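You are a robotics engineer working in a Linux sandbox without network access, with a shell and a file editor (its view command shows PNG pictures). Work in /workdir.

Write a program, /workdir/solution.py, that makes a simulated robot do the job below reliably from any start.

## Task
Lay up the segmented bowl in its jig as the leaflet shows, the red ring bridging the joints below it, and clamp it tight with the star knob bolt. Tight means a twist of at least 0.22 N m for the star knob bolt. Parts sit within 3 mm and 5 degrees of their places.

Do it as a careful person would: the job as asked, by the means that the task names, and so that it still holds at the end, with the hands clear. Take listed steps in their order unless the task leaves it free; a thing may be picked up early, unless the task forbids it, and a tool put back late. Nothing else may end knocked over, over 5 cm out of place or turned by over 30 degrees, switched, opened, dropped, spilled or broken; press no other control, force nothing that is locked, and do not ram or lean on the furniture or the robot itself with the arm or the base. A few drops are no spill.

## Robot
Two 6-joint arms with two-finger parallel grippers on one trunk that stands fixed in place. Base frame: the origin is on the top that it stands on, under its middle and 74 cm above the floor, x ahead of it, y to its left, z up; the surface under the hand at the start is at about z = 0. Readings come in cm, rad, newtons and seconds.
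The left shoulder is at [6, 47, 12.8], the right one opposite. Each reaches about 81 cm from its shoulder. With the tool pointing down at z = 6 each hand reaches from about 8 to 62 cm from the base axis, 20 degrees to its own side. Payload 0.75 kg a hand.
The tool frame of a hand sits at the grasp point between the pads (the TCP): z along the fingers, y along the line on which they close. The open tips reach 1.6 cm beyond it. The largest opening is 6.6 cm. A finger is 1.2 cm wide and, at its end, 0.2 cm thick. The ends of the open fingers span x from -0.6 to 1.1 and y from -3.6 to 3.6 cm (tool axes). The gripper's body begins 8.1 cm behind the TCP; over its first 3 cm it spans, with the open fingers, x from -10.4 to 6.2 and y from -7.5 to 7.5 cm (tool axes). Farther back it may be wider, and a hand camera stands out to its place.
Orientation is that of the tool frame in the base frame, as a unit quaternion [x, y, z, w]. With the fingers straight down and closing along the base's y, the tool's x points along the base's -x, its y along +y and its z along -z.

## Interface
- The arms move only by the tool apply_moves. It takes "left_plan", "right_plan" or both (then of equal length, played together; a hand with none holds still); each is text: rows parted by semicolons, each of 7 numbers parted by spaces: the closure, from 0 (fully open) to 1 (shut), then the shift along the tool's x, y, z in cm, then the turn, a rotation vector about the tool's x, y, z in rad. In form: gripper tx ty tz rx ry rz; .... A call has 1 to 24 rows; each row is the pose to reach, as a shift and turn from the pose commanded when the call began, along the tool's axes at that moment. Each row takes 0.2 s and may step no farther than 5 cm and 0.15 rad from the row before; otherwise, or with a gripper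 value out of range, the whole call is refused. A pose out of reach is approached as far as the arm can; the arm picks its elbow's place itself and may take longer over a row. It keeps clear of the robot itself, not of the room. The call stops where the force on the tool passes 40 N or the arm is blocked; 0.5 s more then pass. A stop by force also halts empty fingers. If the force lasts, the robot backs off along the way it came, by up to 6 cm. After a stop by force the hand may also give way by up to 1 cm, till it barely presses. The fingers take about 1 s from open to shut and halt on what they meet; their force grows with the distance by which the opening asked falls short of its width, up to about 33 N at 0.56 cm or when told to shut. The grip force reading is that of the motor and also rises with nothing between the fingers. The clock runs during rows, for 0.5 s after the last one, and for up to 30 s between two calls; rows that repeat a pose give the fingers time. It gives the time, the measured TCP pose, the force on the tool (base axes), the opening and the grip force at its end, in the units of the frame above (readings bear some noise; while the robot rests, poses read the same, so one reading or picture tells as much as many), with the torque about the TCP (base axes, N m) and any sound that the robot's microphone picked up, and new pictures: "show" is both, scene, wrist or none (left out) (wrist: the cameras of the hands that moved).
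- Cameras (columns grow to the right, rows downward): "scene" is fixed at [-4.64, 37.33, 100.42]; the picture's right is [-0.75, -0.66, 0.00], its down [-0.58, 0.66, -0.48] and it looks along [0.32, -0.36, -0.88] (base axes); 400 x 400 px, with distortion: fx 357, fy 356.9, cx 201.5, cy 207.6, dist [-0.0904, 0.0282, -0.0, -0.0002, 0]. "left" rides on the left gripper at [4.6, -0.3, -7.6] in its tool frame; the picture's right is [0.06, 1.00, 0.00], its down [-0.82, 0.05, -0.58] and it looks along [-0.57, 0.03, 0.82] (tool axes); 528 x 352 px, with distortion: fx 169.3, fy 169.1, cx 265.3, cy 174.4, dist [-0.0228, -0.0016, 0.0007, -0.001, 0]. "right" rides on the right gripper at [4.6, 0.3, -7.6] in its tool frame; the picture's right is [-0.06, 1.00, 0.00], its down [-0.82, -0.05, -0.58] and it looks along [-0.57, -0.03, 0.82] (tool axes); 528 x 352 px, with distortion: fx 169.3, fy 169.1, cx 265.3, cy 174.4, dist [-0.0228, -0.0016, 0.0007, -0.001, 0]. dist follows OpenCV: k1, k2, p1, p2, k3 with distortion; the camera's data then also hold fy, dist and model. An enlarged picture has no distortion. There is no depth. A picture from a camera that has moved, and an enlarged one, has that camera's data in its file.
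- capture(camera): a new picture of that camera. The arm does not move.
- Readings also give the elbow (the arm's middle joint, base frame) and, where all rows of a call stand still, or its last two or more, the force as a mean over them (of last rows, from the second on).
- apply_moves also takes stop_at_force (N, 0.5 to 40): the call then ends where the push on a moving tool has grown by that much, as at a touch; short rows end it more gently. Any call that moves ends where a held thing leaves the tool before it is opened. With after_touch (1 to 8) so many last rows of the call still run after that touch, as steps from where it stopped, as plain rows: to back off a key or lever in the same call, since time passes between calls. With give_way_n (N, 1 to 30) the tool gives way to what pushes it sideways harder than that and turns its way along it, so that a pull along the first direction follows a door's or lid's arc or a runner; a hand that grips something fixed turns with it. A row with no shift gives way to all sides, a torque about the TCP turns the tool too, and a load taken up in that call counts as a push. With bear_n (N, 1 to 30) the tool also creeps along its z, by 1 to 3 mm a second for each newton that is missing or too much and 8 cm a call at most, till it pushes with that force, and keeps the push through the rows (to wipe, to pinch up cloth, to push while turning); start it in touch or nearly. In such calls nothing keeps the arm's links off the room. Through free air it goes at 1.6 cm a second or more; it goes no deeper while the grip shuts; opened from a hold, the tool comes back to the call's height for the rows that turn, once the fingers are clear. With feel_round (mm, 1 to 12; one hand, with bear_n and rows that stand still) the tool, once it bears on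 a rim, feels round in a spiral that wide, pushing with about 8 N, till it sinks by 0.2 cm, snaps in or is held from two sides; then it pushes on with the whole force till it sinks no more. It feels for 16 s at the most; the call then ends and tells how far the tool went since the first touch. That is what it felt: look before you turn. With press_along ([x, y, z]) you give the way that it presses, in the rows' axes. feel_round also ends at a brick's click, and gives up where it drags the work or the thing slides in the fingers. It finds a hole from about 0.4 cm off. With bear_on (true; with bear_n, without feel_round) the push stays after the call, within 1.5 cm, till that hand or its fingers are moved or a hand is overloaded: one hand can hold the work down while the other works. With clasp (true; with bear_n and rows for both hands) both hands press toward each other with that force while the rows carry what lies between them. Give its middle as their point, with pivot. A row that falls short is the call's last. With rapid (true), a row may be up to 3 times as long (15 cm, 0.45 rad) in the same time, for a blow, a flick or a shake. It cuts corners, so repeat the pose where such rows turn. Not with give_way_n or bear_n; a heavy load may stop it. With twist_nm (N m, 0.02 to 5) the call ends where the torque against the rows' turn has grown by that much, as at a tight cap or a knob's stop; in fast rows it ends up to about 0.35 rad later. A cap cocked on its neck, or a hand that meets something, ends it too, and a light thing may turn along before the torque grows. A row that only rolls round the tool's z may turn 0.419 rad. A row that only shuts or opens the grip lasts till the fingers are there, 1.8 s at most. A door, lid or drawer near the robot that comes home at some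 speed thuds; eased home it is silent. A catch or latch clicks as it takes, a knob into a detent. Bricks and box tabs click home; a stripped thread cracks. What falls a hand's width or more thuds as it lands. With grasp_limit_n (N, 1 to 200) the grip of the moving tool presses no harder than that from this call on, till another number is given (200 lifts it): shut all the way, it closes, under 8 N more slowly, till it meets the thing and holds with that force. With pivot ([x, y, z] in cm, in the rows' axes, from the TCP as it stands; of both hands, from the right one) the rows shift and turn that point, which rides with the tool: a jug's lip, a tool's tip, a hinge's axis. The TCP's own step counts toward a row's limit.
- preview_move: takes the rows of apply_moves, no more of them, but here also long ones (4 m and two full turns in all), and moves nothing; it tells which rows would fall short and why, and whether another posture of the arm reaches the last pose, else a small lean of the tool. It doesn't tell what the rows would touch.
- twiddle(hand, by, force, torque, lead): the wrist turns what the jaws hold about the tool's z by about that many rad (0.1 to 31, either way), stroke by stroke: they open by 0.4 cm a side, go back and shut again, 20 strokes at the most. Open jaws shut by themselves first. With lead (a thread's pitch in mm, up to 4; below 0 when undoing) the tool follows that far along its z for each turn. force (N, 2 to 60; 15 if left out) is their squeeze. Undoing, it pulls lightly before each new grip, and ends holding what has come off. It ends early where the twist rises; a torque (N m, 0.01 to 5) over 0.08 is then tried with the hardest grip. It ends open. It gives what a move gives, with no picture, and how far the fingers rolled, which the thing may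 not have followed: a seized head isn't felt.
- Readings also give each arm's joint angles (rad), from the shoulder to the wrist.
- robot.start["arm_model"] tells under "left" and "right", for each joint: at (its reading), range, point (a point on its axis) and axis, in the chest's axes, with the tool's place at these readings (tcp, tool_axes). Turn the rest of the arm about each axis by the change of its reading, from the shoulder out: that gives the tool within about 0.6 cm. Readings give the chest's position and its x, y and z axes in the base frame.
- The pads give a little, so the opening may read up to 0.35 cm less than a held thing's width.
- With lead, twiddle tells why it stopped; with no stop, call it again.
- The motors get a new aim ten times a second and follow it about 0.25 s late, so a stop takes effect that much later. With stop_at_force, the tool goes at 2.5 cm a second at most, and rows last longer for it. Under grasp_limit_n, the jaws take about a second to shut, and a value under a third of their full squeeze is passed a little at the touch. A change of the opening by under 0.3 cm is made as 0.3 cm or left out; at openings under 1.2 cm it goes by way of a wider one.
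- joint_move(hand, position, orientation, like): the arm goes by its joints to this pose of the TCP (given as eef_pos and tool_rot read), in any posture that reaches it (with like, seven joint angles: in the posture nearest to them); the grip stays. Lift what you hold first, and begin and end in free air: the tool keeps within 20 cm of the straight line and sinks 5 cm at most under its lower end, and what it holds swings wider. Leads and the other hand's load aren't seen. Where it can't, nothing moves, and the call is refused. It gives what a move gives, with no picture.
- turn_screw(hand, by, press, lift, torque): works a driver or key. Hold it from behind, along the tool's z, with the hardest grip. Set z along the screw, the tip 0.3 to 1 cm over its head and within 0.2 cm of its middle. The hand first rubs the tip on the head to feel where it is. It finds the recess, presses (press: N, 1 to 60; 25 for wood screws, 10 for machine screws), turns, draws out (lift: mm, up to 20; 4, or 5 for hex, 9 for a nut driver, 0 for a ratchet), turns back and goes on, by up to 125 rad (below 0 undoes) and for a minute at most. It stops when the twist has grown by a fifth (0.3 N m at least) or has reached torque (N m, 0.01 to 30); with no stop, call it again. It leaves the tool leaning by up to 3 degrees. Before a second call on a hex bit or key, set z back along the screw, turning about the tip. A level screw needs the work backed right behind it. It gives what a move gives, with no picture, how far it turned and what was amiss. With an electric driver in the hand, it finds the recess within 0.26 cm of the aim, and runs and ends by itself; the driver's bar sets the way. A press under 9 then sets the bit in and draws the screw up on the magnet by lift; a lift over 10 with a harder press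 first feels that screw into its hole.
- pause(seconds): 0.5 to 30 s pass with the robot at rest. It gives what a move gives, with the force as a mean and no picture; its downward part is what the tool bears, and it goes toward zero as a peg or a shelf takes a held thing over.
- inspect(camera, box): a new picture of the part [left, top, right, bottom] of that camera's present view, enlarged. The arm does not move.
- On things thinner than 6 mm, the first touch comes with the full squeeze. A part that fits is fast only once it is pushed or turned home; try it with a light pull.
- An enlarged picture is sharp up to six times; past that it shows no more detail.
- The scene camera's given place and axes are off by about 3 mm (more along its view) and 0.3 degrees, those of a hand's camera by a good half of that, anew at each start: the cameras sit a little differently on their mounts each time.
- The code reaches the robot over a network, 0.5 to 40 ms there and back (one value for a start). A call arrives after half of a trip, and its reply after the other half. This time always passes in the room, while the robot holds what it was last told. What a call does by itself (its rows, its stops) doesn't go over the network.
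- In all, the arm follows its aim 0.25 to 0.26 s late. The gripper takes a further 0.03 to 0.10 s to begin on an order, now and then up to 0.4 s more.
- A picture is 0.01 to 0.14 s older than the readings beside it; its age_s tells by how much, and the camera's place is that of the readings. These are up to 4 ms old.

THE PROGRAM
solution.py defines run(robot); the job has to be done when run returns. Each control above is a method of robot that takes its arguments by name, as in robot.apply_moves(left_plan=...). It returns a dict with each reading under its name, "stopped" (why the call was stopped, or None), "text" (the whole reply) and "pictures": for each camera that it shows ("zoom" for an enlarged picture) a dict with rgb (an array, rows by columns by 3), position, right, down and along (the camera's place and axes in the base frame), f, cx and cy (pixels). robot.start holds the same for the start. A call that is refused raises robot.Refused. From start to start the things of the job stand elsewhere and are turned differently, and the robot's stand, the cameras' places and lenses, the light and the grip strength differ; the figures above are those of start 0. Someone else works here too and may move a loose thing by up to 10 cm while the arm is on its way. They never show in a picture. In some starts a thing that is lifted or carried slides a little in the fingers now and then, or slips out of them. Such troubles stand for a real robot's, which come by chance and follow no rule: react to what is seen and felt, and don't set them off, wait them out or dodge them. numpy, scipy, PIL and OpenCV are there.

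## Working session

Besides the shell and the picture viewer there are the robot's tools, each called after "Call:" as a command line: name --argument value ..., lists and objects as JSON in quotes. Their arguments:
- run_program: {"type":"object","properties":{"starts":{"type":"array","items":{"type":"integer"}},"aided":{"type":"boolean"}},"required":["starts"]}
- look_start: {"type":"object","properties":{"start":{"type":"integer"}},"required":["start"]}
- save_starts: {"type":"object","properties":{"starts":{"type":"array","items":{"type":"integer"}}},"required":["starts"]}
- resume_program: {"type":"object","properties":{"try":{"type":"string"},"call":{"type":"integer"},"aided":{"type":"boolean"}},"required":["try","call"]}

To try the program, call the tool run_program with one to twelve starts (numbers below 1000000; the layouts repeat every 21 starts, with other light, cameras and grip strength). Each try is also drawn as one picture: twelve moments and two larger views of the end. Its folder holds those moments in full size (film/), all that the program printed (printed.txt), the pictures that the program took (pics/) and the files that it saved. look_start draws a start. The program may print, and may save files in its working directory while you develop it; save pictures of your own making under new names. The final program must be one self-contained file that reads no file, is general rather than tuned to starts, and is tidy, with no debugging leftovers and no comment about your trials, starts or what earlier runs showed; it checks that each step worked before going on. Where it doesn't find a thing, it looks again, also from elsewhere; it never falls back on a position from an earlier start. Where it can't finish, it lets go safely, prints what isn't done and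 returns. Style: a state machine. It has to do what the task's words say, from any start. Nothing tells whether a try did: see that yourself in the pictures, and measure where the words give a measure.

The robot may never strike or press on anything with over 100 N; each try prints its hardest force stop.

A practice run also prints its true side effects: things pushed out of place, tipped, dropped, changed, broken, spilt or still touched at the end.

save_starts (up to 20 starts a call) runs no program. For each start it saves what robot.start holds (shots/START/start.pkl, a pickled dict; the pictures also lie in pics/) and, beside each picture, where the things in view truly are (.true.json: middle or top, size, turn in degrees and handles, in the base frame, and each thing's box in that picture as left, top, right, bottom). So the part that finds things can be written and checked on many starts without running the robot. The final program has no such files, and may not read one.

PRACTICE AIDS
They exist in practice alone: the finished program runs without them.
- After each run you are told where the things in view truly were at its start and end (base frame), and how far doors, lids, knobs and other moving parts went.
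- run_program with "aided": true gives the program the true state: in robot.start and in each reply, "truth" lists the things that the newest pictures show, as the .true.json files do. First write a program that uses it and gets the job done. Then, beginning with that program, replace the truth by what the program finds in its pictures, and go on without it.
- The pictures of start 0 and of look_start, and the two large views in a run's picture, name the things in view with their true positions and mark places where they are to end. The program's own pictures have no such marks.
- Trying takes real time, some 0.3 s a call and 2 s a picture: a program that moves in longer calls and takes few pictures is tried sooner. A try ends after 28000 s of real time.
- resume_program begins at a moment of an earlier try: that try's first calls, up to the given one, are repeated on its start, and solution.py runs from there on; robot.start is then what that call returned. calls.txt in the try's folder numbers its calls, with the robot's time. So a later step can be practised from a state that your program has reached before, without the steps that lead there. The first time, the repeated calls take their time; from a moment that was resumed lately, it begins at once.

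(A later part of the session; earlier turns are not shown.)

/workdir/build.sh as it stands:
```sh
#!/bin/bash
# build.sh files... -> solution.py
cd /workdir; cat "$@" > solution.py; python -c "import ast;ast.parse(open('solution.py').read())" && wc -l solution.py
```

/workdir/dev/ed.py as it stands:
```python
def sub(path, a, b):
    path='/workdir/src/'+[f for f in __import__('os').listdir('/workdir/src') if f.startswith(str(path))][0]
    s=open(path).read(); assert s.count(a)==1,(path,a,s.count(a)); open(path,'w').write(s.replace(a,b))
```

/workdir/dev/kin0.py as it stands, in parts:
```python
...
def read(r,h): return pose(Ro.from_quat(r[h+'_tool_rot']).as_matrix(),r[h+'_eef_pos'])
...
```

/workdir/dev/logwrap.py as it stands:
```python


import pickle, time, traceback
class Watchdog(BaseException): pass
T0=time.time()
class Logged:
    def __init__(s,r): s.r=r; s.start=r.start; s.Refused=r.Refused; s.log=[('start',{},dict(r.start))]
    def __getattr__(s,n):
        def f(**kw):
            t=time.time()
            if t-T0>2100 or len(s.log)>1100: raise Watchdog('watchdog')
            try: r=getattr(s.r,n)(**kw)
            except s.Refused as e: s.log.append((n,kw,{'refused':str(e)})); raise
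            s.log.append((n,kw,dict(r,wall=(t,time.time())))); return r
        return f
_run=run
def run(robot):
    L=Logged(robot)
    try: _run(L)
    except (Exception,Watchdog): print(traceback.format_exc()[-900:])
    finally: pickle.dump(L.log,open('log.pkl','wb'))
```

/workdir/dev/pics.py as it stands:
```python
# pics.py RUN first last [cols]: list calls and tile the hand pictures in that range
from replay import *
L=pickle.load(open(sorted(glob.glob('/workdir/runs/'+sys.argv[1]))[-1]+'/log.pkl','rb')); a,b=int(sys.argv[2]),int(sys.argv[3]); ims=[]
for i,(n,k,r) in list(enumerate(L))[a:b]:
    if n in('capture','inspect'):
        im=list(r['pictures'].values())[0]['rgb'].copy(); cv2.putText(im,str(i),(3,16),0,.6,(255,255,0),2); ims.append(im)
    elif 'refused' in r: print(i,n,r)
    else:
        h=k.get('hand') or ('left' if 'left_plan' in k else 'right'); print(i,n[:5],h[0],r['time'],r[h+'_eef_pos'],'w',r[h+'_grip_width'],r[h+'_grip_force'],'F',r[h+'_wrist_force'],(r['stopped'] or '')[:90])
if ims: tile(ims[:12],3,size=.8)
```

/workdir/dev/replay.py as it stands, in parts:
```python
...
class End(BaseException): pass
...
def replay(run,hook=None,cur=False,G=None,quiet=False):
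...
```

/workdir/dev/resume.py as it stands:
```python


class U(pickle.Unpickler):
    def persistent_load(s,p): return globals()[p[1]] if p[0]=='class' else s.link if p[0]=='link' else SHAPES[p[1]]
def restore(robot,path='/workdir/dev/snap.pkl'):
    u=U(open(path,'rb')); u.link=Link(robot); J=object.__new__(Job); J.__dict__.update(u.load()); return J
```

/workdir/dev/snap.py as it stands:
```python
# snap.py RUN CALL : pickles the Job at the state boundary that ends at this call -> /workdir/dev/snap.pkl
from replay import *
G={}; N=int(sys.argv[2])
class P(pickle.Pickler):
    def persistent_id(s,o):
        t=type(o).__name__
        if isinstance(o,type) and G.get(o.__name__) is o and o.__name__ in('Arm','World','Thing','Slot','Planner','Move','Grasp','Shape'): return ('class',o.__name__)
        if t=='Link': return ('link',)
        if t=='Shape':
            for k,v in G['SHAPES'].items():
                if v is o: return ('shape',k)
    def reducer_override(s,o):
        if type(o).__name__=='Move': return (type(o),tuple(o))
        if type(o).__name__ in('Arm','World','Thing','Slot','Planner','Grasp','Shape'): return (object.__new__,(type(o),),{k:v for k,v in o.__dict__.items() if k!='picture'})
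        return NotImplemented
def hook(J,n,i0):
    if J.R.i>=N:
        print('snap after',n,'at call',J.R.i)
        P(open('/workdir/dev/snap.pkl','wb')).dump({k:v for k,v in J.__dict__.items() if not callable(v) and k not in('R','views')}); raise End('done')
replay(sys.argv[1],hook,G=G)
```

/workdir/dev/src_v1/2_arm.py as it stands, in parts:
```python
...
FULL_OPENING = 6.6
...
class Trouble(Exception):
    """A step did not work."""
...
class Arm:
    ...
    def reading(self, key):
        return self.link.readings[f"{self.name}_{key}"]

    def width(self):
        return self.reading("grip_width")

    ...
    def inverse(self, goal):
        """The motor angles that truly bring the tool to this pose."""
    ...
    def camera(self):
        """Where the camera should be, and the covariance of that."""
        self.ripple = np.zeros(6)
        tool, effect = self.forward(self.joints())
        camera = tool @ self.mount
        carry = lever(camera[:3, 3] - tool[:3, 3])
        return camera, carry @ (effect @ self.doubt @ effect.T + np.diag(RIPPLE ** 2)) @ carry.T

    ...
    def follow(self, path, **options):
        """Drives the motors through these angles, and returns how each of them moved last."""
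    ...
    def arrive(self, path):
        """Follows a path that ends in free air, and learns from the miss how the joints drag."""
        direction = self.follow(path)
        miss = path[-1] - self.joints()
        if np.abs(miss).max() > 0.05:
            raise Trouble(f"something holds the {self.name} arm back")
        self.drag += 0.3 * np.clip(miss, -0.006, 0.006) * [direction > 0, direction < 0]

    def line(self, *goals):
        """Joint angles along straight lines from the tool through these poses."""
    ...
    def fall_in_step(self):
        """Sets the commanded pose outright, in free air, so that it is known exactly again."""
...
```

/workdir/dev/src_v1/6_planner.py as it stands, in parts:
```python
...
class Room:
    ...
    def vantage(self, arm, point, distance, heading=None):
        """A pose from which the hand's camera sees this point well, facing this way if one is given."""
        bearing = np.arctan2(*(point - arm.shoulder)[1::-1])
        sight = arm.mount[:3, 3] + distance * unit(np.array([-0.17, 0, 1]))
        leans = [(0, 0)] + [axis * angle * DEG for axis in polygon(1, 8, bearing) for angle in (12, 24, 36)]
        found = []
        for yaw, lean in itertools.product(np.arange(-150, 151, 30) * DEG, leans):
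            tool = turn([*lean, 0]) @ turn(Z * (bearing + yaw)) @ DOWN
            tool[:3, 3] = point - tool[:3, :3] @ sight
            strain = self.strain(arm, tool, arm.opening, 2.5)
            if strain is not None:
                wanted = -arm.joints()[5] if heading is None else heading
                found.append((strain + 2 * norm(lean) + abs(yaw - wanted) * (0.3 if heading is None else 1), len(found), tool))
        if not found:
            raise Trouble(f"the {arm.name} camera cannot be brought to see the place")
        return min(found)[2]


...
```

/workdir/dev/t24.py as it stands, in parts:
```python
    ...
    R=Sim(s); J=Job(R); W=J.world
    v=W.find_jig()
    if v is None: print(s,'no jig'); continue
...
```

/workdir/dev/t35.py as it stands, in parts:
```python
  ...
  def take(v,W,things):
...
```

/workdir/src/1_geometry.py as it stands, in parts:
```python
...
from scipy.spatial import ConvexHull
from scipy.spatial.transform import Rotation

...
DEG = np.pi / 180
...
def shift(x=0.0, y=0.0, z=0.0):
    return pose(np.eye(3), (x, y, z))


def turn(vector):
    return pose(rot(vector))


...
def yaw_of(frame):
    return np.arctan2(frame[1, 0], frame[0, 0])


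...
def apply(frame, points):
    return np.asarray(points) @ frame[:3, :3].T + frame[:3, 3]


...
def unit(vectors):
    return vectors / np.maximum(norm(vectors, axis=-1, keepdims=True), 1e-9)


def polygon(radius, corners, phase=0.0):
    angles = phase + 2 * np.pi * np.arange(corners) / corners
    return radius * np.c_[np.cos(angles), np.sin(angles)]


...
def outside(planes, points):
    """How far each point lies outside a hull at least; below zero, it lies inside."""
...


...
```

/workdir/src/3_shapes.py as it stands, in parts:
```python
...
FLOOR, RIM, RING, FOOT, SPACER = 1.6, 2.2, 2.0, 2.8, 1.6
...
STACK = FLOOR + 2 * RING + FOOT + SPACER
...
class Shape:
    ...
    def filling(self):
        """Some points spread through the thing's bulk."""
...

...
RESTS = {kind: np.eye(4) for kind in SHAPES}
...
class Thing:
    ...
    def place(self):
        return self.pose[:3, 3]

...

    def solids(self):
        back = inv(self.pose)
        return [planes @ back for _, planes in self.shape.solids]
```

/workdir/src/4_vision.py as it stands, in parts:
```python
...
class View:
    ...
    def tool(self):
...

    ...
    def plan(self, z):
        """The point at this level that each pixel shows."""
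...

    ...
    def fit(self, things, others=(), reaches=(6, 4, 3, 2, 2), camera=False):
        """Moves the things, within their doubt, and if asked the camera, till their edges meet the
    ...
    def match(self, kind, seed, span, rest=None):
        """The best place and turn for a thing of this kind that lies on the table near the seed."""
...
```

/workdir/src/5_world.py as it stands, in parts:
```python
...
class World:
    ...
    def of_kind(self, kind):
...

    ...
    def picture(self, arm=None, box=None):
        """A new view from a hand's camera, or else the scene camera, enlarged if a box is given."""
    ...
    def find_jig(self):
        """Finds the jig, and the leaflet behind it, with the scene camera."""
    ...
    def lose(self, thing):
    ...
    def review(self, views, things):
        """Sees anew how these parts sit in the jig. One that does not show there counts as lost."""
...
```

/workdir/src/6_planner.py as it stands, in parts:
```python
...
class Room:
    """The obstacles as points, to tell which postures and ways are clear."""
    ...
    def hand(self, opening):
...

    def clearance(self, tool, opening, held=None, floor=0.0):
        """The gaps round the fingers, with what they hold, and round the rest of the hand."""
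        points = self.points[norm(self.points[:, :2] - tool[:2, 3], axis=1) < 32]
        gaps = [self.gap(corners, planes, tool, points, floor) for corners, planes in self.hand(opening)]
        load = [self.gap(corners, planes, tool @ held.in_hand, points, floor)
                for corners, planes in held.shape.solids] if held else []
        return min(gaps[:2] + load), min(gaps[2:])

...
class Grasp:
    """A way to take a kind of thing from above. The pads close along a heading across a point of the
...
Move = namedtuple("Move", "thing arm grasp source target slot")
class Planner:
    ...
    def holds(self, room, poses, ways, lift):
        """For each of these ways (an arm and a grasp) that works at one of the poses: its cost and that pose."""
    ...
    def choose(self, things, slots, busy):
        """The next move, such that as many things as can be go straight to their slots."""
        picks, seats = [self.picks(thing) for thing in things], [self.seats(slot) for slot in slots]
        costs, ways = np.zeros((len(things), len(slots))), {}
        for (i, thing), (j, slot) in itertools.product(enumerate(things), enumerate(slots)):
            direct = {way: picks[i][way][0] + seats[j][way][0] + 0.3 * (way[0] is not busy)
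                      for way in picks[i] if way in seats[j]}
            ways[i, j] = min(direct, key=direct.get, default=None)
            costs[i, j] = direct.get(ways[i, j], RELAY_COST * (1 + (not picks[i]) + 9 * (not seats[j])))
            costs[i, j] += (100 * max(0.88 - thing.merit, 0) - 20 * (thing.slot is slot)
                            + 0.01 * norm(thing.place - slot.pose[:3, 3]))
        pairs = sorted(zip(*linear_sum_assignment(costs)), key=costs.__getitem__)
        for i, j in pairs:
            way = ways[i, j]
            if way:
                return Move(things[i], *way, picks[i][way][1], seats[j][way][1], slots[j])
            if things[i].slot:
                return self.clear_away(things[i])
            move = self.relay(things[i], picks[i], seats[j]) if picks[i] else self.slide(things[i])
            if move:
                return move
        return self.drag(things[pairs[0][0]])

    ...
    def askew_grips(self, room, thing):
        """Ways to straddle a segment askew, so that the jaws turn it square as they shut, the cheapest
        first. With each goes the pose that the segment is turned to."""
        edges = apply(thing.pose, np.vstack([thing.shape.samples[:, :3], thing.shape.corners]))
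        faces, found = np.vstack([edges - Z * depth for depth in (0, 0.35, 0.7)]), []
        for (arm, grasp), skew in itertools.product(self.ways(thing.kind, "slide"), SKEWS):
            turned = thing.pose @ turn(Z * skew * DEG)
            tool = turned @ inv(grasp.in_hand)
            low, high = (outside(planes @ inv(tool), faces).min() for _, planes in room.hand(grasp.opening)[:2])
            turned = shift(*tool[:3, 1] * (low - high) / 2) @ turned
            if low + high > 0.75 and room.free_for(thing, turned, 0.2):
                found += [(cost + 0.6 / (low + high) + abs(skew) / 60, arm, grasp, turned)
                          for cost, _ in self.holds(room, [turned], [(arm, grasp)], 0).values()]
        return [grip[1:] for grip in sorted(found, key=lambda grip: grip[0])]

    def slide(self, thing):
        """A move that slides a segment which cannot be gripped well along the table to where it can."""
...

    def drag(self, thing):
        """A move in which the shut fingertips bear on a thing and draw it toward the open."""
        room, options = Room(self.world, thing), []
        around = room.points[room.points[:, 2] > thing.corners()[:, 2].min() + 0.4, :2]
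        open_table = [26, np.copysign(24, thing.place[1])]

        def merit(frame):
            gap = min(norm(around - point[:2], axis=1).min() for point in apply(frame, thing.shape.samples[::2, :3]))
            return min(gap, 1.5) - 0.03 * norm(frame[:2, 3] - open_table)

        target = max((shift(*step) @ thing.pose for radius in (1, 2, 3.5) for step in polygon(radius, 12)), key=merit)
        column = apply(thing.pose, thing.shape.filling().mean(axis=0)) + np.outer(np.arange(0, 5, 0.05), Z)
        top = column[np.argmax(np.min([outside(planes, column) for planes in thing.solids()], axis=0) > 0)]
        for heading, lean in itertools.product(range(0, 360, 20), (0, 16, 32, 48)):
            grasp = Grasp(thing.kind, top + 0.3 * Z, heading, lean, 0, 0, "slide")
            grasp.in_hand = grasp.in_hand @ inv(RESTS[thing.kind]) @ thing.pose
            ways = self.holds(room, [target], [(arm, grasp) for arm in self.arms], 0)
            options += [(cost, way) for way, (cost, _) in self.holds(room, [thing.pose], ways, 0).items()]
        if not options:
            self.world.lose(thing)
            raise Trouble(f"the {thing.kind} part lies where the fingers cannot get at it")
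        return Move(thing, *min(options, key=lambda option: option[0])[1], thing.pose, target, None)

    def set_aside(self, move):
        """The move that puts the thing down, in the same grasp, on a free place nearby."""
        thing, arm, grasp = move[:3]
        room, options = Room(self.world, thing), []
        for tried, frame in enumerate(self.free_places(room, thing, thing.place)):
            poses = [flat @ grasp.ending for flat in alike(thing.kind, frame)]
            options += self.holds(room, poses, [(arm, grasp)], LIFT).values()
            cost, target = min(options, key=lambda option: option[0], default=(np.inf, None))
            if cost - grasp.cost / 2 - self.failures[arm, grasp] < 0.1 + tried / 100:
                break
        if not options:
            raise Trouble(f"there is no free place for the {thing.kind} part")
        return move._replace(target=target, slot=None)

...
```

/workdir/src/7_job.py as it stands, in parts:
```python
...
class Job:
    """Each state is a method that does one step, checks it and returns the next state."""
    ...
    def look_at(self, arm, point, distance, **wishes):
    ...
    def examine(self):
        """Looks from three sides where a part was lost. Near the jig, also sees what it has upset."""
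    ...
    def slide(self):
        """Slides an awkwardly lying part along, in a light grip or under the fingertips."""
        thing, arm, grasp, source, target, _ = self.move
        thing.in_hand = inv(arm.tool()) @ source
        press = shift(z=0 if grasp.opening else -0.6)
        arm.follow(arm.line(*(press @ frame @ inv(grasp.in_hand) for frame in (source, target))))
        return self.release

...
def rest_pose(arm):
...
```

```bash
cd /workdir/dev; cat /tmp/t40.txt; python r1.py '025*' 9 21 | cut -c1-200 | sed -n '1,50p'
```

```text
red [  2. -31.] -168 ['drag', 'drag', 'askew', 'relay', 'seat'] [29.  9.]
red [61. 28.] -15 ['FAIL'] [61. 28.]
Counter({'seat': 1887, 'relay seat': 821, 'askew relay seat': 239, 'askew seat': 200, 'drag askew relay seat': 20, 'drag askew seat': 13, 'drag drag askew seat': 6, 'drag drag seat': 1, 'drag drag askew relay seat': 1, 'drag relay seat': 1, 'FAIL': 1})
survey {'foot': 1} []
  38 approach dark  l sup 1.00 jig 0.00 cam [ 0.01  0.21  0.19  0.09 -0.01 -0.01] stand 0.98 seat [10.8  25.98  1.  ] 80
  42 grip     dark  l w 3.27 [-1.55  0.   -0.51 -0.03 -0.26 -0.17]
  44 carry    dark  l sup 0.00 jig 1.00 cam [ 0.39  0.37  0.01 -0.09 -0.04  0.04] inhand [-1.77 -0.12 -0.89  0.11 -0.52 -0.25]
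  48 seat     dark  l calls 4 at [-0.08 -0.47 -0.45  0.    0.06 -0.02] F [1.9, -2.6, 0.0]
  50 release  dark  l 
  51 check    dark  l sup 1.00 jig 0.99 cam [ 0.04 -0.04  0.06 -0.07  0.01  0.  ] off [-0.02  0.12 -0.45  0.04  0.06 -0.05]
  54 approach dark  r sup 1.00 jig 0.00 cam [-1.04 -0.37  0.98  0.22 -0.12  0.01] stand 1.00 seat [ 31.17 -26.11   1.  ] -160
  59 grip     dark  r w 3.27 [0.26 0.   0.09 0.02 0.07 0.01]
  61 carry    dark  r sup 0.00 jig 0.91 cam [ 0.06 -0.06 -0.71 -0.17 -0.01  0.06] inhand [-0.13 -0.15 -0.51 -0.09 -0.18 -0.1 ]
  65 seat     dark  r calls 4 at [ 0.31 -0.73 -0.63  0.2   0.   -0.04] F [2.8, 3.7, -0.8]
  67 release  dark  r 
  68 check    dark  r sup 1.00 jig 0.95 cam [ 0.17  0.14 -0.05 -0.02 -0.03  0.02] off [ 0.56 -0.91 -0.44  0.32 -0.03  0.18]
  70 approach dark  r sup 1.00 jig 1.00 cam [-0.55 -0.56  0.46 -0.18 -0.12  0.04] stand 0.93 seat [ 41.61 -23.29   1.  ] 70
  76 grip     dark  r w 3.27 [ 0.5   0.   -0.87 -0.07  0.06  0.06]
  78 carry    dark  r sup 0.00 jig 0.98 cam [ 0.08  0.13  0.04  0.1  -0.05 -0.05] inhand [ 0.5  -0.15  1.72 -0.12 -0.49 -0.1 ]
  84 seat     dark  r calls 6 at [-0.12  0.35 -0.44  0.04 -0.01  0.07] F [-3.5, -4.3, -0.1]
  86 release  dark  r 
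  87 check    dark  r sup 1.00 jig 0.99 cam [-0.34 -0.18 -0.    0.01 -0.02 -0.08] off [-0.03  0.34 -0.56 -0.08 -0.02 -0.46]
  90 approach dark  l sup 0.98 jig 0.00 cam [ 0.37  0.32 -0.02  0.08 -0.    0.06] stand 0.92 slide [ 2.98 17.22  1.  ] -162
  92 approach dark  l sup 0.87 jig 1.00 cam [ 0.44  1.05 -0.25  0.15 -0.03  0.28] stand 0.83 slide [ 2.98 17.24  1.  ] -162
  95 grip     dark  l w 0.0 
  96 slide    dark  l 
  98 release  dark  l 
  99 check    dark  l sup 0.43 jig 0.99 cam [ 0.12  0.02 -0.08 -0.   -0.05  0.07] off [34.27 14.04 -0.    0.    0.    0.33]
 107 approach dark  l sup 0.93 jig 0.00 cam [ 0.03  0.04  0.14  0.    0.05 -0.  ] stand 0.87 slide [ 2.99 17.22  1.  ] -162
 109 approach dark  l sup 0.83 jig 1.00 cam [-0.06  0.26 -0.05  0.03  0.01  0.03] stand 0.79 slide [ 2.96 17.24  1.  ] -162
 113 grip     dark  l w 0.0 
 114 slide    dark  l 
 116 release  dark  l 
 117 check    dark  l sup 0.47 jig 0.98 cam [ 0.16  0.21  0.03 -0.02 -0.02  0.02] off [32.38  9.01  0.    0.    0.   -7.44]
 125 approach dark  l sup 0.94 jig 0.00 cam [ 0.05  0.03  0.02  0.01  0.03 -0.  ] stand 0.99 slide [ 2.98 17.22  1.  ] -162
 127 approach dark  l sup 0.86 jig 1.00 cam [ 0.19  0.18  0.13 -0.01 -0.01  0.05] stand 0.78 slide [ 2.98 17.21  1.  ] -162
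 130 grip     dark  l w 0.0 
 131 slide    dark  l 
 133 release  dark  l 
 134 check    dark  l sup 0.43 jig 0.98 cam [ 0.1   0.19  0.11 -0.04 -0.02  0.  ] off [31.42 10.06  0.    0.   -0.   -9.16]
 142 approach dark  l sup 0.99 jig 1.00 cam [-0.    0.2  -0.09  0.02  0.01  0.03] stand 0.82 slide [ 2.96 17.22  1.  ] -162
 146 grip     dark  l w 0.0 
 147 slide    dark  l 
 149 release  dark  l 
 150 check    dark  l sup 0.53 jig 0.98 cam [-0.18  0.05 -0.01 -0.   -0.   -0.04] off [32.97  8.92  0.   -0.    0.   -6.2 ]
 158 approach dark  l sup 0.85 jig 1.00 cam [-0.15  0.14 -0.04  0.02  0.02 -0.  ] stand 0.78 slide [ 2.96 17.2   1.  ] -162
 162 grip     dark  l w 0.0 
 163 slide    dark  l 
 165 release  dark  l 
 166 check    dark  l sup 0.49 jig 1.00 cam [ 0.08  0.09 -0.05 -0.01 -0.01  0.01] off [30.99  9.41  0.    0.    0.   -9.07]
 174 approach dark  l sup 0.95 jig 0.00 cam [ 0.07 -0.01  0.1   0.    0.02 -0.  ] stand 0.92 slide [ 2.98 17.22  1.  ] -162
 176 approach dark  l sup 0.92 jig 1.00 cam [-0.19  0.14  0.22 -0.02 -0.   -0.01] stand 0.80 slide [ 2.95 17.22  1.  ] -162
 179 grip     dark  l w 0.0 
```

```bash
cd /workdir/dev && python pics.py '025*' 88 118 | cut -c1-160
```

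```text
88 apply r 151.3 [22.12, -40.66, 24.15] w 4.78 0.1 F [1.8, 0.0, 0.8] 
89 apply l 154.3 [7.44, 19.16, 9.11] w 0.0 23.6 F [0.8, -0.6, 0.9] 
91 apply l 157.2 [7.2, 21.8, 7.39] w 0.0 23.1 F [1.1, -2.7, -0.5] 
93 apply l 159.3 [4.29, 19.56, 4.57] w 0.0 23.0 F [0.2, -0.5, 0.6] 
94 apply l 160.8 [2.88, 18.15, 2.98] w 0.0 23.6 F [-0.2, 2.2, 0.7] 
95 apply l 161.5 [2.88, 18.13, 2.99] w 0.0 23.5 F [-0.3, 2.0, 0.6] 
96 apply l 163.3 [5.79, 19.94, 2.35] w 0.0 23.3 F [-1.1, 1.5, 0.3] 
97 apply l 164.0 [5.82, 19.95, 2.35] w 0.0 23.1 F [-0.5, 0.9, 0.8] 
98 apply l 165.8 [10.03, 23.44, 6.75] w 0.0 23.3 F [-0.2, -0.2, -1.1] 
100 apply l 170.5 [8.46, 19.11, 12.87] w 6.59 0.2 F [-0.1, 0.7, -2.8] 
102 apply l 173.9 [8.76, 20.27, 12.45] w 6.59 0.1 F [0.5, -3.0, 0.4] 
104 apply l 177.3 [9.4, 17.36, 12.64] w 6.59 0.1 F [-0.2, 1.9, -0.7] 
106 apply l 183.6 [7.34, 19.08, 9.07] w 3.29 0.1 F [0.4, -1.8, -0.6] 
108 apply l 186.5 [7.01, 21.75, 7.49] w 0.0 0.0 F [2.0, -2.2, -0.1] 
110 apply l 188.6 [4.33, 19.49, 4.79] w 0.0 0.0 F [0.3, -0.9, 0.1] 
111 apply l 189.9 [4.26, 19.55, 4.54] w 0.0 0.1 F [0.7, -0.6, 0.7] 
112 apply l 191.3 [2.82, 18.26, 3.03] w 0.0 0.0 F [0.0, 2.1, 0.8] 
113 apply l 192.0 [2.83, 18.23, 3.03] w 0.0 0.1 F [-0.2, 1.4, 0.7] 
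114 apply l 193.7 [5.86, 20.01, 2.43] w 0.0 0.0 F [-0.1, 0.8, 0.4] 
115 apply l 194.5 [5.87, 20.0, 2.43] w 0.0 0.1 F [-1.6, 0.9, 0.4] 
116 apply l 196.2 [10.28, 23.43, 6.93] w 0.0 0.0 F [-0.8, -0.4, -2.1] 
```

View /workdir/v/a.png

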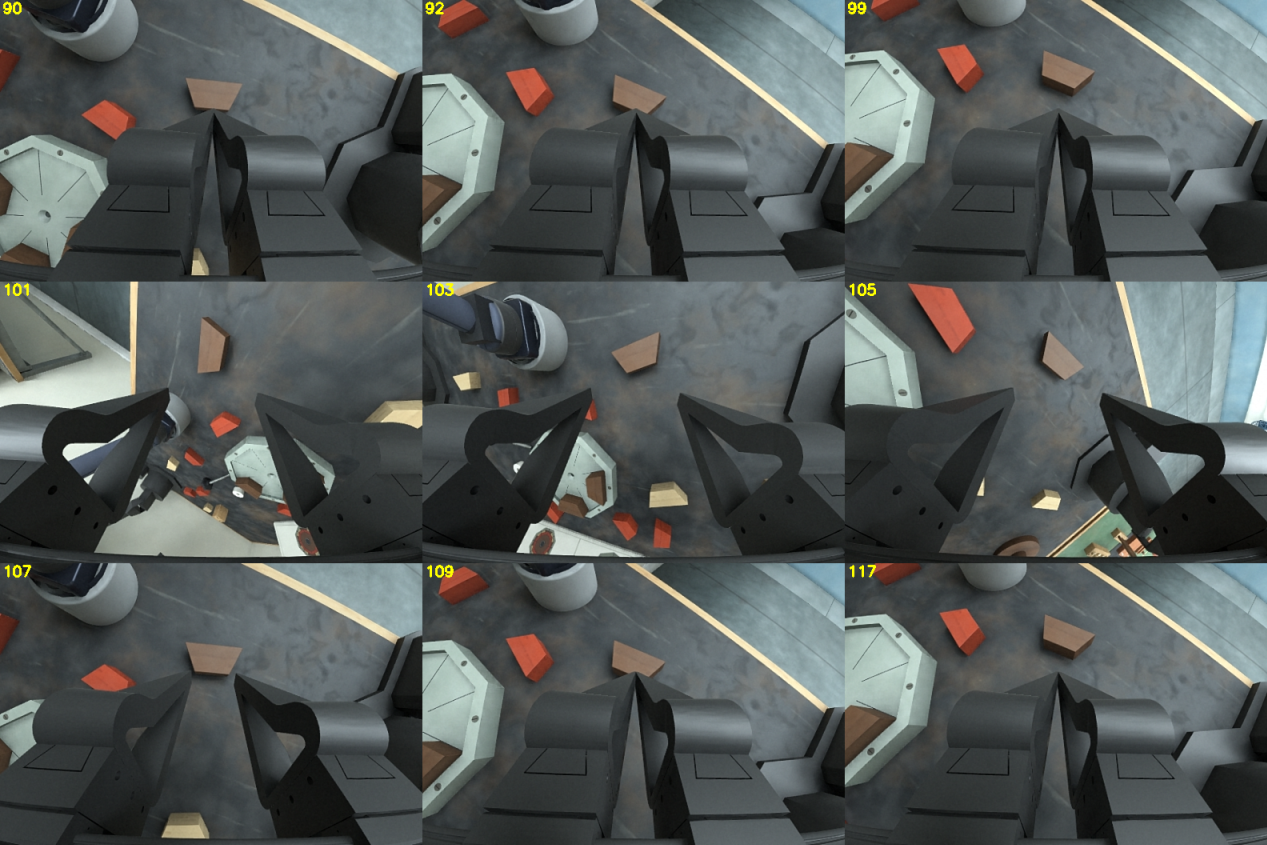

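```bash
cd /workdir/dev && cat > t41.py <<'E'
from replay import *
G={}
def hook(J,n,i0):
    if J.R.i>118: raise End('')
    if 88<J.R.i and n in('approach','grip','slide'):
        m=J.move; T=m.arm.tool(); f=G['apply'](T,G['finger'](0,1)[:2]); inv=np.linalg.inv
        print(J.R.i,n,'tool',T[:3,3],T[:3,2],'tips in part',G['apply'](inv(m.thing.pose),f).round(2).tolist(),'err',np.degrees(m.arm.errors[:6]))
        if n=='slide': print(J.R.L[J.R.i][1])
replay('025*',hook,G=G,quiet=True)
E
python t41.py
```

```text
90 approach tool [ 7.06 18.67  9.76] [-0.5  -0.18 -0.85] tips in part [[-2.83, -0.07, 7.81], [-3.72, -0.1, 7.26]] err [ 1.33  0.04  0.13 -4.27  0.06 -0.01]
92 approach tool [ 7.51 21.11  8.2 ] [-0.56 -0.48 -0.67] tips in part [[-3.94, -1.63, 6.69], [-4.59, -1.9, 5.92]] err [ 1.32  0.04  0.35 -4.29 -0.16 -0.02]
95 grip tool [ 3.56 17.49  3.59] [-0.57 -0.48 -0.67] tips in part [[0.95, 0.59, 2.09], [0.31, 0.33, 1.32]] err [ 1.32  0.04  0.35 -4.29 -0.16 -0.02]
96 slide tool [ 6.43 19.28  2.97] [-0.57 -0.48 -0.67] tips in part [[-2.34, -0.23, 1.47], [-2.99, -0.49, 0.7]] err [ 1.32  0.04  0.35 -4.29 -0.16 -0.02]
{'left_plan': '1.00000 -0.70277 0.67192 0.51532 -0.01200 -0.00168 -0.01097;1.00000 -1.51308 0.40323 -0.80587 -0.00681 0.00053 -0.00236;1.00000 -2.26144 0.30426 -1.56281 -0.00817 -0.00064 -0.00315;1.00000 -2.75460 -0.23364 -1.93188 -0.00789 -0.00122 -0.00253;1.00000 -2.98598 -0.25052 -2.16439 -0.00844 -0.00159 -0.00296;1.00000 -3.06313 -0.25492 -2.24200 -0.00864 -0.00171 -0.00312'}
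107 approach tool [ 6.97 18.61  9.72] [-0.5  -0.18 -0.85] tips in part [[-2.71, -0.03, 7.77], [-3.6, -0.06, 7.22]] err [ 1.39  0.11  0.33 -4.31 -0.21  0.04]
109 approach tool [ 7.29 21.04  8.3 ] [-0.57 -0.48 -0.67] tips in part [[-3.72, -1.64, 6.79], [-4.37, -1.9, 6.02]] err [ 1.4   0.12  0.34 -4.3  -0.22  0.05]
113 grip tool [ 3.48 17.58  3.63] [-0.57 -0.48 -0.67] tips in part [[0.98, 0.46, 2.13], [0.34, 0.21, 1.36]] err [ 1.4   0.12  0.34 -4.3  -0.22  0.05]
114 slide tool [ 6.48 19.35  3.05] [-0.57 -0.48 -0.67] tips in part [[-2.41, -0.29, 1.56], [-3.06, -0.54, 0.78]] err [ 1.4   0.12  0.34 -4.3  -0.22  0.05]
{'left_plan': '1.00000 -0.67173 0.60658 0.50660 -0.01080 -0.00124 -0.00991;1.00000 -1.57928 0.35414 -0.80333 -0.00551 -0.00183 -0.00272;1.00000 -2.33735 0.26130 -1.56155 -0.00629 -0.00306 -0.00458;1.00000 -2.78833 0.22307 -2.02239 -0.00673 -0.00375 -0.00571;1.00000 -3.04571 -0.25276 -2.19420 -0.00524 -0.00398 -0.00450;1.00000 -3.12287 -0.25692 -2.27229 -0.00534 -0.00410 -0.00473'}
END 
```

```bash
cd /workdir/dev && python - <<'E'
from ed import sub
sub(6,', -44, 44)',', -44, 44, -49, 49)')
sub(6,'''            + [Grasp(kind, (0, 0, 1.3), heading, lean, FULL_OPENING, width, "slide")
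               for heading in (-90, 90) for lean in range(-48, 49, 8)]''','''            + [Grasp(kind, (0, 0, 1.3), heading, lean, FULL_OPENING, width, "slide")
               for heading in (-90, 90) for lean in range(-56, 57, 8)]''')
sub(7,'''        thing.in_hand = inv(arm.tool()) @ source
        press = shift(z=0 if grasp.opening else -0.6)
        arm.follow(arm.line(*(press @ frame @ inv(grasp.in_hand) for frame in (source, target))))
        return self.release
''','''        thing.in_hand, start, depth = inv(arm.tool()) @ source, source @ inv(grasp.in_hand), 0
        while not grasp.opening and arm.tool()[2, 3] - start[2, 3] + depth < 0.35:
            depth += 0.25
            if depth > 1.6:
                raise Trouble(f"the fingertips do not meet the {thing.kind} part")
            arm.follow(arm.line(shift(z=-depth) @ start))
        arm.follow(arm.line(shift(z=-depth) @ target @ inv(grasp.in_hand)))
        return self.release
''')
E
python snap.py '025*' 87 && cat > x5.py <<'E'
def _run(robot):
    J=restore(robot); W=J.world; a=J.arms[0]; t=[t for t in W.of_kind('dark') if not t.slot][0]
    for k in range(3):
        J.move=J.planner.drag(t) if k<2 else J.planner.slide(t); s=J.approach
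        if not J.move: print('no slide'); break
        while s!=J.choose:
            n=s.__name__; s=s(); print(n,a.tool()[:3,3].round(2),a.width(),a.reading('wrist_force'),t.place.round(2),round(yaw_of(t.pose)/DEG))
        if t not in W.things: print('lost'); W.lost=[]; t=[t for t in W.of_kind('dark') if not t.slot][0]
E
cd .. && ./build.sh src/*.py dev/logwrap.py dev/resume.py dev/x5.py
```

```text
snap after check at call 87
END done
1987 solution.py
```

Call:
resume_program --try "025_start49" --call 87

```text
start 49: the program ran to its end; ended at 168 s after 15 calls; force stops 0; side effects: none; picture: runs/026_start49/film.png
truly, at the start (base frame, cm): dark segment middle [3.3, 17.5, 1.0], turned -162.0 degrees; pale segment middle [7.0, -24.0, 1.0], turned -174.0 degrees; dark segment middle [11.0, 26.2, 1.0], turned 80.0 degrees; pale segment middle [26.3, 22.9, 1.0], turned 23.0 degrees; dark segment middle [31.2, -25.9, 1.0], turned -160.0 degrees; pale segment middle [21.4, 39.8, 1.0], turned 19.0 degrees; dark segment middle [41.7, -23.1, 1.0], turned 70.0 degrees; pale segment middle [31.9, -43.8, 1.0], turned -170.0 degrees; red segment middle [22.2, -30.0, 1.0], turned -14.0 degrees; red segment middle [37.0, 15.5, 1.0], turned -55.0 degrees; red segment middle [10.9, 7.0, 1.0], turned -13.0 degrees; red segment middle [40.1, -5.0, 1.0], turned -53.0 degrees; red segment middle [47.1, 35.5, 1.0], turned -78.0 degrees; red segment middle [19.5, -39.6, 1.0], turned -47.0 degrees; red segment middle [10.8, -11.3, 1.0], turned 77.0 degrees; red segment middle [36.9, 23.2, 1.0], turned -89.0 degrees
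truly, at the end (base frame, cm): dark segment middle [3.2, 17.5, 1.0], turned -162.0 degrees; pale segment middle [7.0, -24.0, 1.0], turned -174.0 degrees; dark segment middle [26.5, 9.9, 2.6], turned 90.0 degrees; pale segment middle [26.3, 22.9, 1.0], turned 23.0 degrees; dark segment middle [26.4, -3.9, 2.6], turned -90.0 degrees; pale segment middle [21.4, 39.8, 1.0], turned 19.0 degrees; dark segment middle [33.4, 3.0, 2.6], turned 0.0 degrees; pale segment middle [31.9, -43.8, 1.0], turned -170.0 degrees; red segment middle [22.2, -30.0, 1.0], turned -14.0 degrees; red segment middle [37.0, 15.5, 1.0], turned -55.0 degrees; red segment middle [10.9, 7.0, 1.0], turned -13.0 degrees; red segment middle [40.1, -5.0, 1.0], turned -53.0 degrees; red segment middle [47.1, 35.5, 1.0], turned -78.0 degrees; red segment middle [19.5, -39.6, 1.0], turned -47.0 degrees; red segment middle [10.8, -11.3, 1.0], turned 77.0 degrees; red segment middle [36.9, 23.2, 1.0], turned -89.0 degrees
approach [ 7.04 18.67  9.77] 0.0 [0.1, -0.9, 1.5] [ 2.97 17.21  1.  ] -162
approach [ 7.48 21.04  8.25] 0.0 [1.8, -1.6, -0.6] [ 2.97 17.22  1.  ] -162
grip [ 3.54 17.53  3.58] 0.0 [0.4, 2.8, 0.9] [ 2.97 17.22  1.  ] -162
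slide [ 6.49 19.27  2.81] 0.0 [-1.5, 1.3, -0.1] [ 2.97 17.22  1.  ] -162
release [10.57 22.53  7.47] 0.0 [-0.4, 0.3, -1.8] [ 5.93 18.95  1.  ] -162
check [10.58 22.52  7.46] 0.0 [-0.4, 0.3, -1.8] [ 3.22 17.08  1.  ] -170
lost
Traceback (most recent call last):
  File "solution.py", line 1971, in run
    try: _run(L)
         ~~~~^^^
  File "solution.py", line 1987, in _run
    if t not in W.things: print('lost'); W.lost=[]; t=[t for t in W.of_kind('dark') if not t.slot][0]
                                                      ~~~~~~~~~~~~~~~~~~~~~~~~~~~~~~~~~~~~~~~~~~~~^^^
IndexError: list index out of range
```

```bash
cd /workdir/dev && python pics.py '026*' 1 30 | cut -c1-160
```

```text
1 apply r 150.5 [22.08, -40.67, 24.12] w 4.78 0.0 F [2.1, 0.3, 2.3] 
2 apply l 153.4 [7.41, 19.14, 9.13] w 0.0 23.8 F [0.1, -0.9, 1.5] 
4 apply l 156.0 [7.16, 21.74, 7.44] w 0.0 23.3 F [1.8, -1.6, -0.6] 
6 apply l 158.0 [4.34, 19.55, 4.52] w 0.0 23.2 F [0.1, 0.4, 1.6] 
7 apply l 159.6 [2.87, 18.21, 2.99] w 0.0 23.3 F [0.0, 1.5, 0.4] 
8 apply l 160.3 [2.87, 18.18, 2.98] w 0.0 23.0 F [0.4, 2.8, 0.9] 
9 apply l 161.6 [2.67, 18.15, 2.87] w 0.0 24.0 F [0.6, -1.9, 5.1] 
10 apply l 163.0 [2.72, 18.1, 2.86] w 0.0 22.8 F [0.4, 0.0, 10.2] 
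11 apply l 164.3 [2.72, 17.91, 2.83] w 0.0 22.8 F [-0.3, 0.8, 15.6] 
12 apply l 165.9 [5.85, 19.93, 2.19] w 0.0 23.4 F [-1.5, 1.3, -0.1] 
13 apply l 166.6 [5.86, 19.92, 2.19] w 0.0 23.2 F [-1.0, 1.2, 0.1] 
14 apply l 168.4 [10.23, 23.29, 6.66] w 0.0 23.5 F [-0.4, 0.3, -1.8] 
```

```bash
cd /workdir/dev && python - <<'E'
from ed import sub
s=open('/workdir/src/6_planner.py').read()
a=s.index('    def drag(self'); b=s.index('    def set_aside(self')
s=s[:a]+'''    def push(self, thing):
        """A move in which the shut fingertips push a thing squarely toward the open."""
        room, middle = Room(self.world, thing), apply(thing.pose, thing.shape.filling().mean(axis=0))
        around = room.points[room.points[:, 2] > middle[2] - 0.6, :2]

        def crowding(step):
            gap = cdist(around, thing.surface()[:, :2] + step).min()
            return 0.03 * norm(middle[:2] + step - [26, np.copysign(24, middle[1])]) - min(gap, 1.5)

        for step in sorted((step for length in (2, 3.5) for step in polygon(length, 4, yaw_of(thing.pose))), key=crowding):
            target, options = shift(*step) @ thing.pose, []
            for heading, lean in itertools.product(range(0, 360, 20), range(-48, 49, 16)):
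                grasp = Grasp(thing.kind, middle, heading, lean, 0, 0, "slide")
                tools = (shift(*-back * unit(step)) @ RESTS[thing.kind] @ inv(grasp.in_hand) for back in np.arange(8, 0, -0.15))
                *_, last_clear = None, *itertools.takewhile(lambda tool: min(room.finger_gaps(thing, tool, 0)) > 0.3, tools)
                if last_clear is not None:
                    grasp.in_hand = inv(last_clear) @ thing.pose
                    ways = self.holds(room, [thing.pose], [(arm, grasp) for arm in self.arms], 0)
                    options += [(ways[way][0], way) for way in self.holds(room, [target], ways, 0)]
            if options:
                return Move(thing, *min(options, key=lambda option: option[0])[1], thing.pose, target, None)
        self.world.lose(thing)
        raise Trouble(f"the {thing.kind} part lies where the fingers cannot get at it")

'''+s[b:]
s=s.replace('self.drag(','self.push(')
open('/workdir/src/6_planner.py','w').write(s)
sub(1,'from scipy.spatial.transform','from scipy.spatial.distance import cdist\nfrom scipy.spatial.transform')
sub(3,'''    def solids(self):''','''    def surface(self):
        """Points along the thing's edges, and on the faces just below them."""
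        edges = apply(self.pose, np.vstack([self.shape.samples[:, :3], self.shape.corners]))
        return np.vstack([edges - Z * depth for depth in (0, 0.35, 0.7)])

    def solids(self):''')
sub(6,'''    def clearance(self, tool''','''    def finger_gaps(self, thing, tool, opening):
        """How far each finger stays from the thing that it is to take."""
        return [outside(planes @ inv(tool), thing.surface()).min() for _, planes in self.hand(opening)[:2]]

    def clearance(self, tool''')
sub(6,'''        edges = apply(thing.pose, np.vstack([thing.shape.samples[:, :3], thing.shape.corners]))
        faces, found = np.vstack([edges - Z * depth for depth in (0, 0.35, 0.7)]), []
''','''        found = []
''')
sub(6,"low, high = (outside(planes @ inv(tool), faces).min() for _, planes in room.hand(grasp.opening)[:2])","low, high = room.finger_gaps(thing, tool, grasp.opening)")
sub(7,'''        thing.in_hand, start, depth = inv(arm.tool()) @ source, source @ inv(grasp.in_hand), 0
        while not grasp.opening and arm.tool()[2, 3] - start[2, 3] + depth < 0.35:
            depth += 0.25
            if depth > 1.6:
                raise Trouble(f"the fingertips do not meet the {thing.kind} part")
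            arm.follow(arm.line(shift(z=-depth) @ start))
        arm.follow(arm.line(shift(z=-depth) @ target @ inv(grasp.in_hand)))
''','''        thing.in_hand = inv(arm.tool()) @ source
        arm.follow(arm.line(target @ inv(grasp.in_hand)), stop_at_force=20)
''')
sub(7,"in a light grip or under the fingertips.","in a light grip or before the fingertips.")
E
cat > x5.py <<'E'
def _run(robot):
    J=restore(robot); W=J.world; a=J.arms[0]; t=[t for t in W.of_kind('dark') if not t.slot][0]
    for k in range(3):
        t0=time.process_time(); J.move=J.planner.push(t) if k<2 else J.planner.slide(t); s=J.approach
        if not J.move: print('no slide'); break
        print('plan',round(time.process_time()-t0,1),J.move.target[:3,3].round(1),(J.move.source@inv(J.move.grasp.in_hand))[:3,2].round(2))
        while s!=J.choose:
            n=s.__name__; s=s(); print(n,a.tool()[:3,3].round(2),a.width(),a.reading('wrist_force'),t.place.round(2),round(yaw_of(t.pose)/DEG))
        if t not in W.things: print('lost'); J.examine(); t=[t for t in W.of_kind('dark') if not t.slot][0]
E
cd .. && ./build.sh src/*.py dev/logwrap.py dev/resume.py dev/x5.py
```

```text
1993 solution.py
```

Call:
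resume_program --try "025_start49" --call 87

```text
start 49: the program ran to its end; ended at 187 s after 23 calls; force stops 0; side effects: none; picture: runs/027_start49/film.png
truly, at the start (base frame, cm): dark segment middle [3.3, 17.5, 1.0], turned -162.0 degrees; pale segment middle [7.0, -24.0, 1.0], turned -174.0 degrees; dark segment middle [11.0, 26.2, 1.0], turned 80.0 degrees; pale segment middle [26.3, 22.9, 1.0], turned 23.0 degrees; dark segment middle [31.2, -25.9, 1.0], turned -160.0 degrees; pale segment middle [21.4, 39.8, 1.0], turned 19.0 degrees; dark segment middle [41.7, -23.1, 1.0], turned 70.0 degrees; pale segment middle [31.9, -43.8, 1.0], turned -170.0 degrees; red segment middle [22.2, -30.0, 1.0], turned -14.0 degrees; red segment middle [37.0, 15.5, 1.0], turned -55.0 degrees; red segment middle [10.9, 7.0, 1.0], turned -13.0 degrees; red segment middle [40.1, -5.0, 1.0], turned -53.0 degrees; red segment middle [47.1, 35.5, 1.0], turned -78.0 degrees; red segment middle [19.5, -39.6, 1.0], turned -47.0 degrees; red segment middle [10.8, -11.3, 1.0], turned 77.0 degrees; red segment middle [36.9, 23.2, 1.0], turned -89.0 degrees
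truly, at the end (base frame, cm): dark segment middle [7.5, 16.1, 1.0], turned -96.0 degrees; pale segment middle [7.0, -24.0, 1.0], turned -174.0 degrees; dark segment middle [26.5, 9.9, 2.6], turned 90.0 degrees; pale segment middle [26.3, 22.9, 1.0], turned 23.0 degrees; dark segment middle [26.4, -3.9, 2.6], turned -90.0 degrees; dark segment middle [33.4, 3.0, 2.6], turned 0.0 degrees; pale segment middle [31.9, -43.8, 1.0], turned -170.0 degrees; red segment middle [22.2, -30.0, 1.0], turned -14.0 degrees; red segment middle [37.0, 15.5, 1.0], turned -55.0 degrees; red segment middle [10.9, 7.0, 1.0], turned -13.0 degrees; red segment middle [40.1, -5.0, 1.0], turned -53.0 degrees; red segment middle [47.1, 35.5, 1.0], turned -78.0 degrees; red segment middle [19.5, -39.6, 1.0], turned -47.0 degrees; red segment middle [10.8, -11.3, 1.0], turned 77.0 degrees; red segment middle [36.9, 23.2, 1.0], turned -89.0 degrees; bowl foot middle [38.7, 49.1, 1.4], turned 117.0 degrees
plan 0.6 [ 6.4 18.4  1. ] [-0.7  -0.25 -0.67]
approach [ 4.64 17.9   7.06] 0.0 [0.6, -0.3, 1.6] [ 2.94 17.19  1.  ] -162
plan 1.6 [ 3.6 15.3  1. ] [-0.7  -0.25 -0.67]
approach [ 6.87 23.02  7.22] 0.0 [1.3, -2.8, -1.4] [ 2.91 17.16  1.  ] -162
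grip [ 1.96 21.03  2.61] 0.0 [1.5, 0.5, 1.1] [ 2.91 17.16  1.  ] -162
slide [ 2.72 19.16  2.62] 0.0 [-0.9, 1.3, 0.8] [ 2.91 17.16  1.  ] -162
release [ 7.63 20.88  7.13] 0.0 [-0.2, -0.4, -2.5] [ 3.69 15.29  1.  ] -162
check [ 7.64 20.89  7.12] 0.0 [-0.2, -0.4, -2.5] [ 3.26 16.    1.  ] -155
plan 0.8 [ 6.1 15.8  1. ] [-0.67  0.33 -0.67]
approach [ 8.42 13.19  7.68] 6.59 [-0.8, 3.5, -0.1] [ 3.25 16.1   1.  ] -155
grip [ 3.59 15.78  2.87] 3.51 [0.8, -0.8, 2.2] [ 3.25 16.1   1.  ] -155
slide [ 6.75 15.83  2.87] 3.35 [0.8, -2.9, -2.4] [ 3.25 16.1   1.  ] -155
release [12.   15.35  7.73] 6.59 [-1.8, 0.4, -2.0] [ 6.32 15.77  1.  ] -96
check [11.97 15.35  7.73] 6.59 [-1.8, 0.4, -2.0] [ 6.59 15.94  1.  ] -96
```

```bash
cd /workdir/dev && python - <<'E'
from ed import sub
sub(5,'''    def find_jig(self):
        """Finds the jig, and the leaflet behind it, with the scene camera."""
        view = self.picture()
        ground = view.plan(RIM)
        near = (abs(ground[..., 0] - 30) < 22) & (abs(ground[..., 1]) < 35)
''','''    def find_jig(self, arm=None):
        """Looks for the jig, and the leaflet behind it. Tells whether they were found."""
        view = self.picture(arm)
        ground = view.plan(RIM)
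        near = (abs(ground[..., 0] - 30) < 22) & (abs(ground[..., 1]) < 35) & (view.blind == 0)
''')
sub(5,'''        if not close:
            return None
        _, jig = close.match("jig", jig.place, 1.5)
        if (close.fit([jig], reaches=(10, 6, 4, 3, 2))[0] or 0) < 0.4:
            return None
''','''        if not close:
            return False
        _, jig = close.match("jig", jig.place, 1.5)
        if (close.fit([jig], reaches=(10, 6, 4, 3, 2), camera=bool(arm))[0] or 0) < 0.4:
            return False
''')
sub(5,'''        view.fit([self.leaflet], reaches=(8, 6, 4, 3))
        return view

    def scan(self, view):
        """Goes over the whole table in enlarged pieces of the scene camera's view."""
        for x, y in itertools.product((-17, 13), (-45, -15, 15, 45)):
''','''        return True

    def scan(self):
        """Goes over the whole table in enlarged pieces of the scene camera's view."""
        view = self.picture()
        view.fit([self.leaflet], reaches=(8, 6, 4, 3))
        for x, y in itertools.product((-17, 13), (-45, -15, 15, 45)):
''')
sub(5,"The jig's place, as the scene camera shows it, is the datum.","The jig's place, as it is first seen, is the datum.")
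sub(7,'''        view = self.world.find_jig()
        if view is None:
            raise Trouble("the jig is not to be seen")
        self.world.scan(view)
''','''        if not self.world.find_jig() and not any(map(self.seek_jig, self.arms)):
            raise Trouble("the jig is not to be seen")
        self.world.scan()
''')
sub(7,'''    def nearer_arm(self''','''    def seek_jig(self, arm):
        """Looks for the jig with a hand's camera, from high over the table."""
        arm.arrive([arm.inverse(shift(4, 28 * arm.side, 2) @ rest_pose(arm) @ turn(-Y * 20 * DEG))])
        found = self.world.find_jig(arm)
        arm.arrive([arm.inverse(rest_pose(arm))])
        return found

    def nearer_arm(self''')
sub(7,'''            raise Trouble(f"the bolt is not tight yet ({reply['stopped']})")
        return self.choose
''','''            raise Trouble(f"the bolt is not tight yet ({reply['stopped']})")
        return self.inspect

    def inspect(self):
        """Sees from two sides that the parts under the clamp have stayed in their places."""
        arm, place = self.busy, self.world.jig.place + Z * (STACK - 3)
        views = [self.look_at(arm, place, 21, side=side) for side in (np.pi / 2, -np.pi / 2)]
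        self.world.review(views, self.world.of_kind("red") + self.world.of_kind("foot"))
        return self.finish
''')
E
sed -i 's/v=W.find_jig()/v=W.find_jig() or None/' t24.py
cat > x6.py <<'E'
def _run(robot):
    J=Job(robot)
    for a in J.arms: a.fall_in_step(); a.arrive([a.inverse(rest_pose(a))])
    print(J.world.find_jig(),J.world.jig.place.round(2),yaw_of(J.world.jig.pose)/DEG)
    for a in J.arms: print(J.seek_jig(a),J.world.jig.place.round(2),yaw_of(J.world.jig.pose)/DEG)
E
cd .. && ./build.sh src/*.py dev/logwrap.py dev/x6.py
```

```text
1997 solution.py
```

Call:
run_program --starts '[6]'

```text
start 6: the program ran to its end; ended at 21 s after 13 calls; force stops 0; side effects: none; picture: runs/028_start6/film.png
truly, at the start (base frame, cm): dark segment middle [47.1, -2.7, 1.0], turned -24.0 degrees; pale segment middle [21.6, -46.0, 1.0], turned 50.0 degrees; dark segment middle [46.7, 8.7, 1.0], turned -138.0 degrees; pale segment middle [7.6, 25.2, 1.0], turned 126.0 degrees; dark segment middle [29.1, -25.2, 1.0], turned 175.0 degrees; pale segment middle [37.8, 13.2, 1.0], turned 46.0 degrees; dark segment middle [13.4, -27.8, 1.0], turned -107.0 degrees; pale segment middle [44.0, -24.8, 1.0], turned -19.0 degrees; red segment middle [38.5, -55.0, 1.0], turned 94.0 degrees; red segment middle [14.6, 1.1, 1.0], turned 161.0 degrees; red segment middle [18.3, -17.3, 1.0], turned -147.0 degrees; red segment middle [33.9, -33.5, 1.0], turned -63.0 degrees; red segment middle [53.6, 25.7, 1.0], turned 68.0 degrees; red segment middle [47.1, -14.4, 1.0], turned 40.0 degrees; red segment middle [24.0, -35.3, 1.0], turned -118.0 degrees; red segment middle [38.5, 22.0, 1.0], turned 102.0 degrees
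truly, at the end (base frame, cm): dark segment middle [47.1, -2.7, 1.0], turned -24.0 degrees; pale segment middle [21.6, -46.0, 1.0], turned 50.0 degrees; dark segment middle [46.7, 8.7, 1.0], turned -138.0 degrees; pale segment middle [7.6, 25.2, 1.0], turned 126.0 degrees; dark segment middle [29.1, -25.2, 1.0], turned 175.0 degrees; pale segment middle [37.8, 13.2, 1.0], turned 46.0 degrees; dark segment middle [13.4, -27.8, 1.0], turned -107.0 degrees; pale segment middle [44.0, -24.8, 1.0], turned -19.0 degrees; red segment middle [38.5, -55.0, 1.0], turned 94.0 degrees; red segment middle [14.6, 1.1, 1.0], turned 161.0 degrees; red segment middle [18.3, -17.3, 1.0], turned -147.0 degrees; red segment middle [33.9, -33.5, 1.0], turned -63.0 degrees; red segment middle [53.6, 25.7, 1.0], turned 68.0 degrees; red segment middle [47.1, -14.4, 1.0], turned 40.0 degrees; red segment middle [24.0, -35.3, 1.0], turned -118.0 degrees; red segment middle [38.5, 22.0, 1.0], turned 102.0 degrees
True [31.24 -7.64  0.  ] -0.3558632524435668
True [29.3  -9.23 -0.  ] -4.341037624647505
False [29.3  -9.23 -0.  ] -4.341037624647505
```

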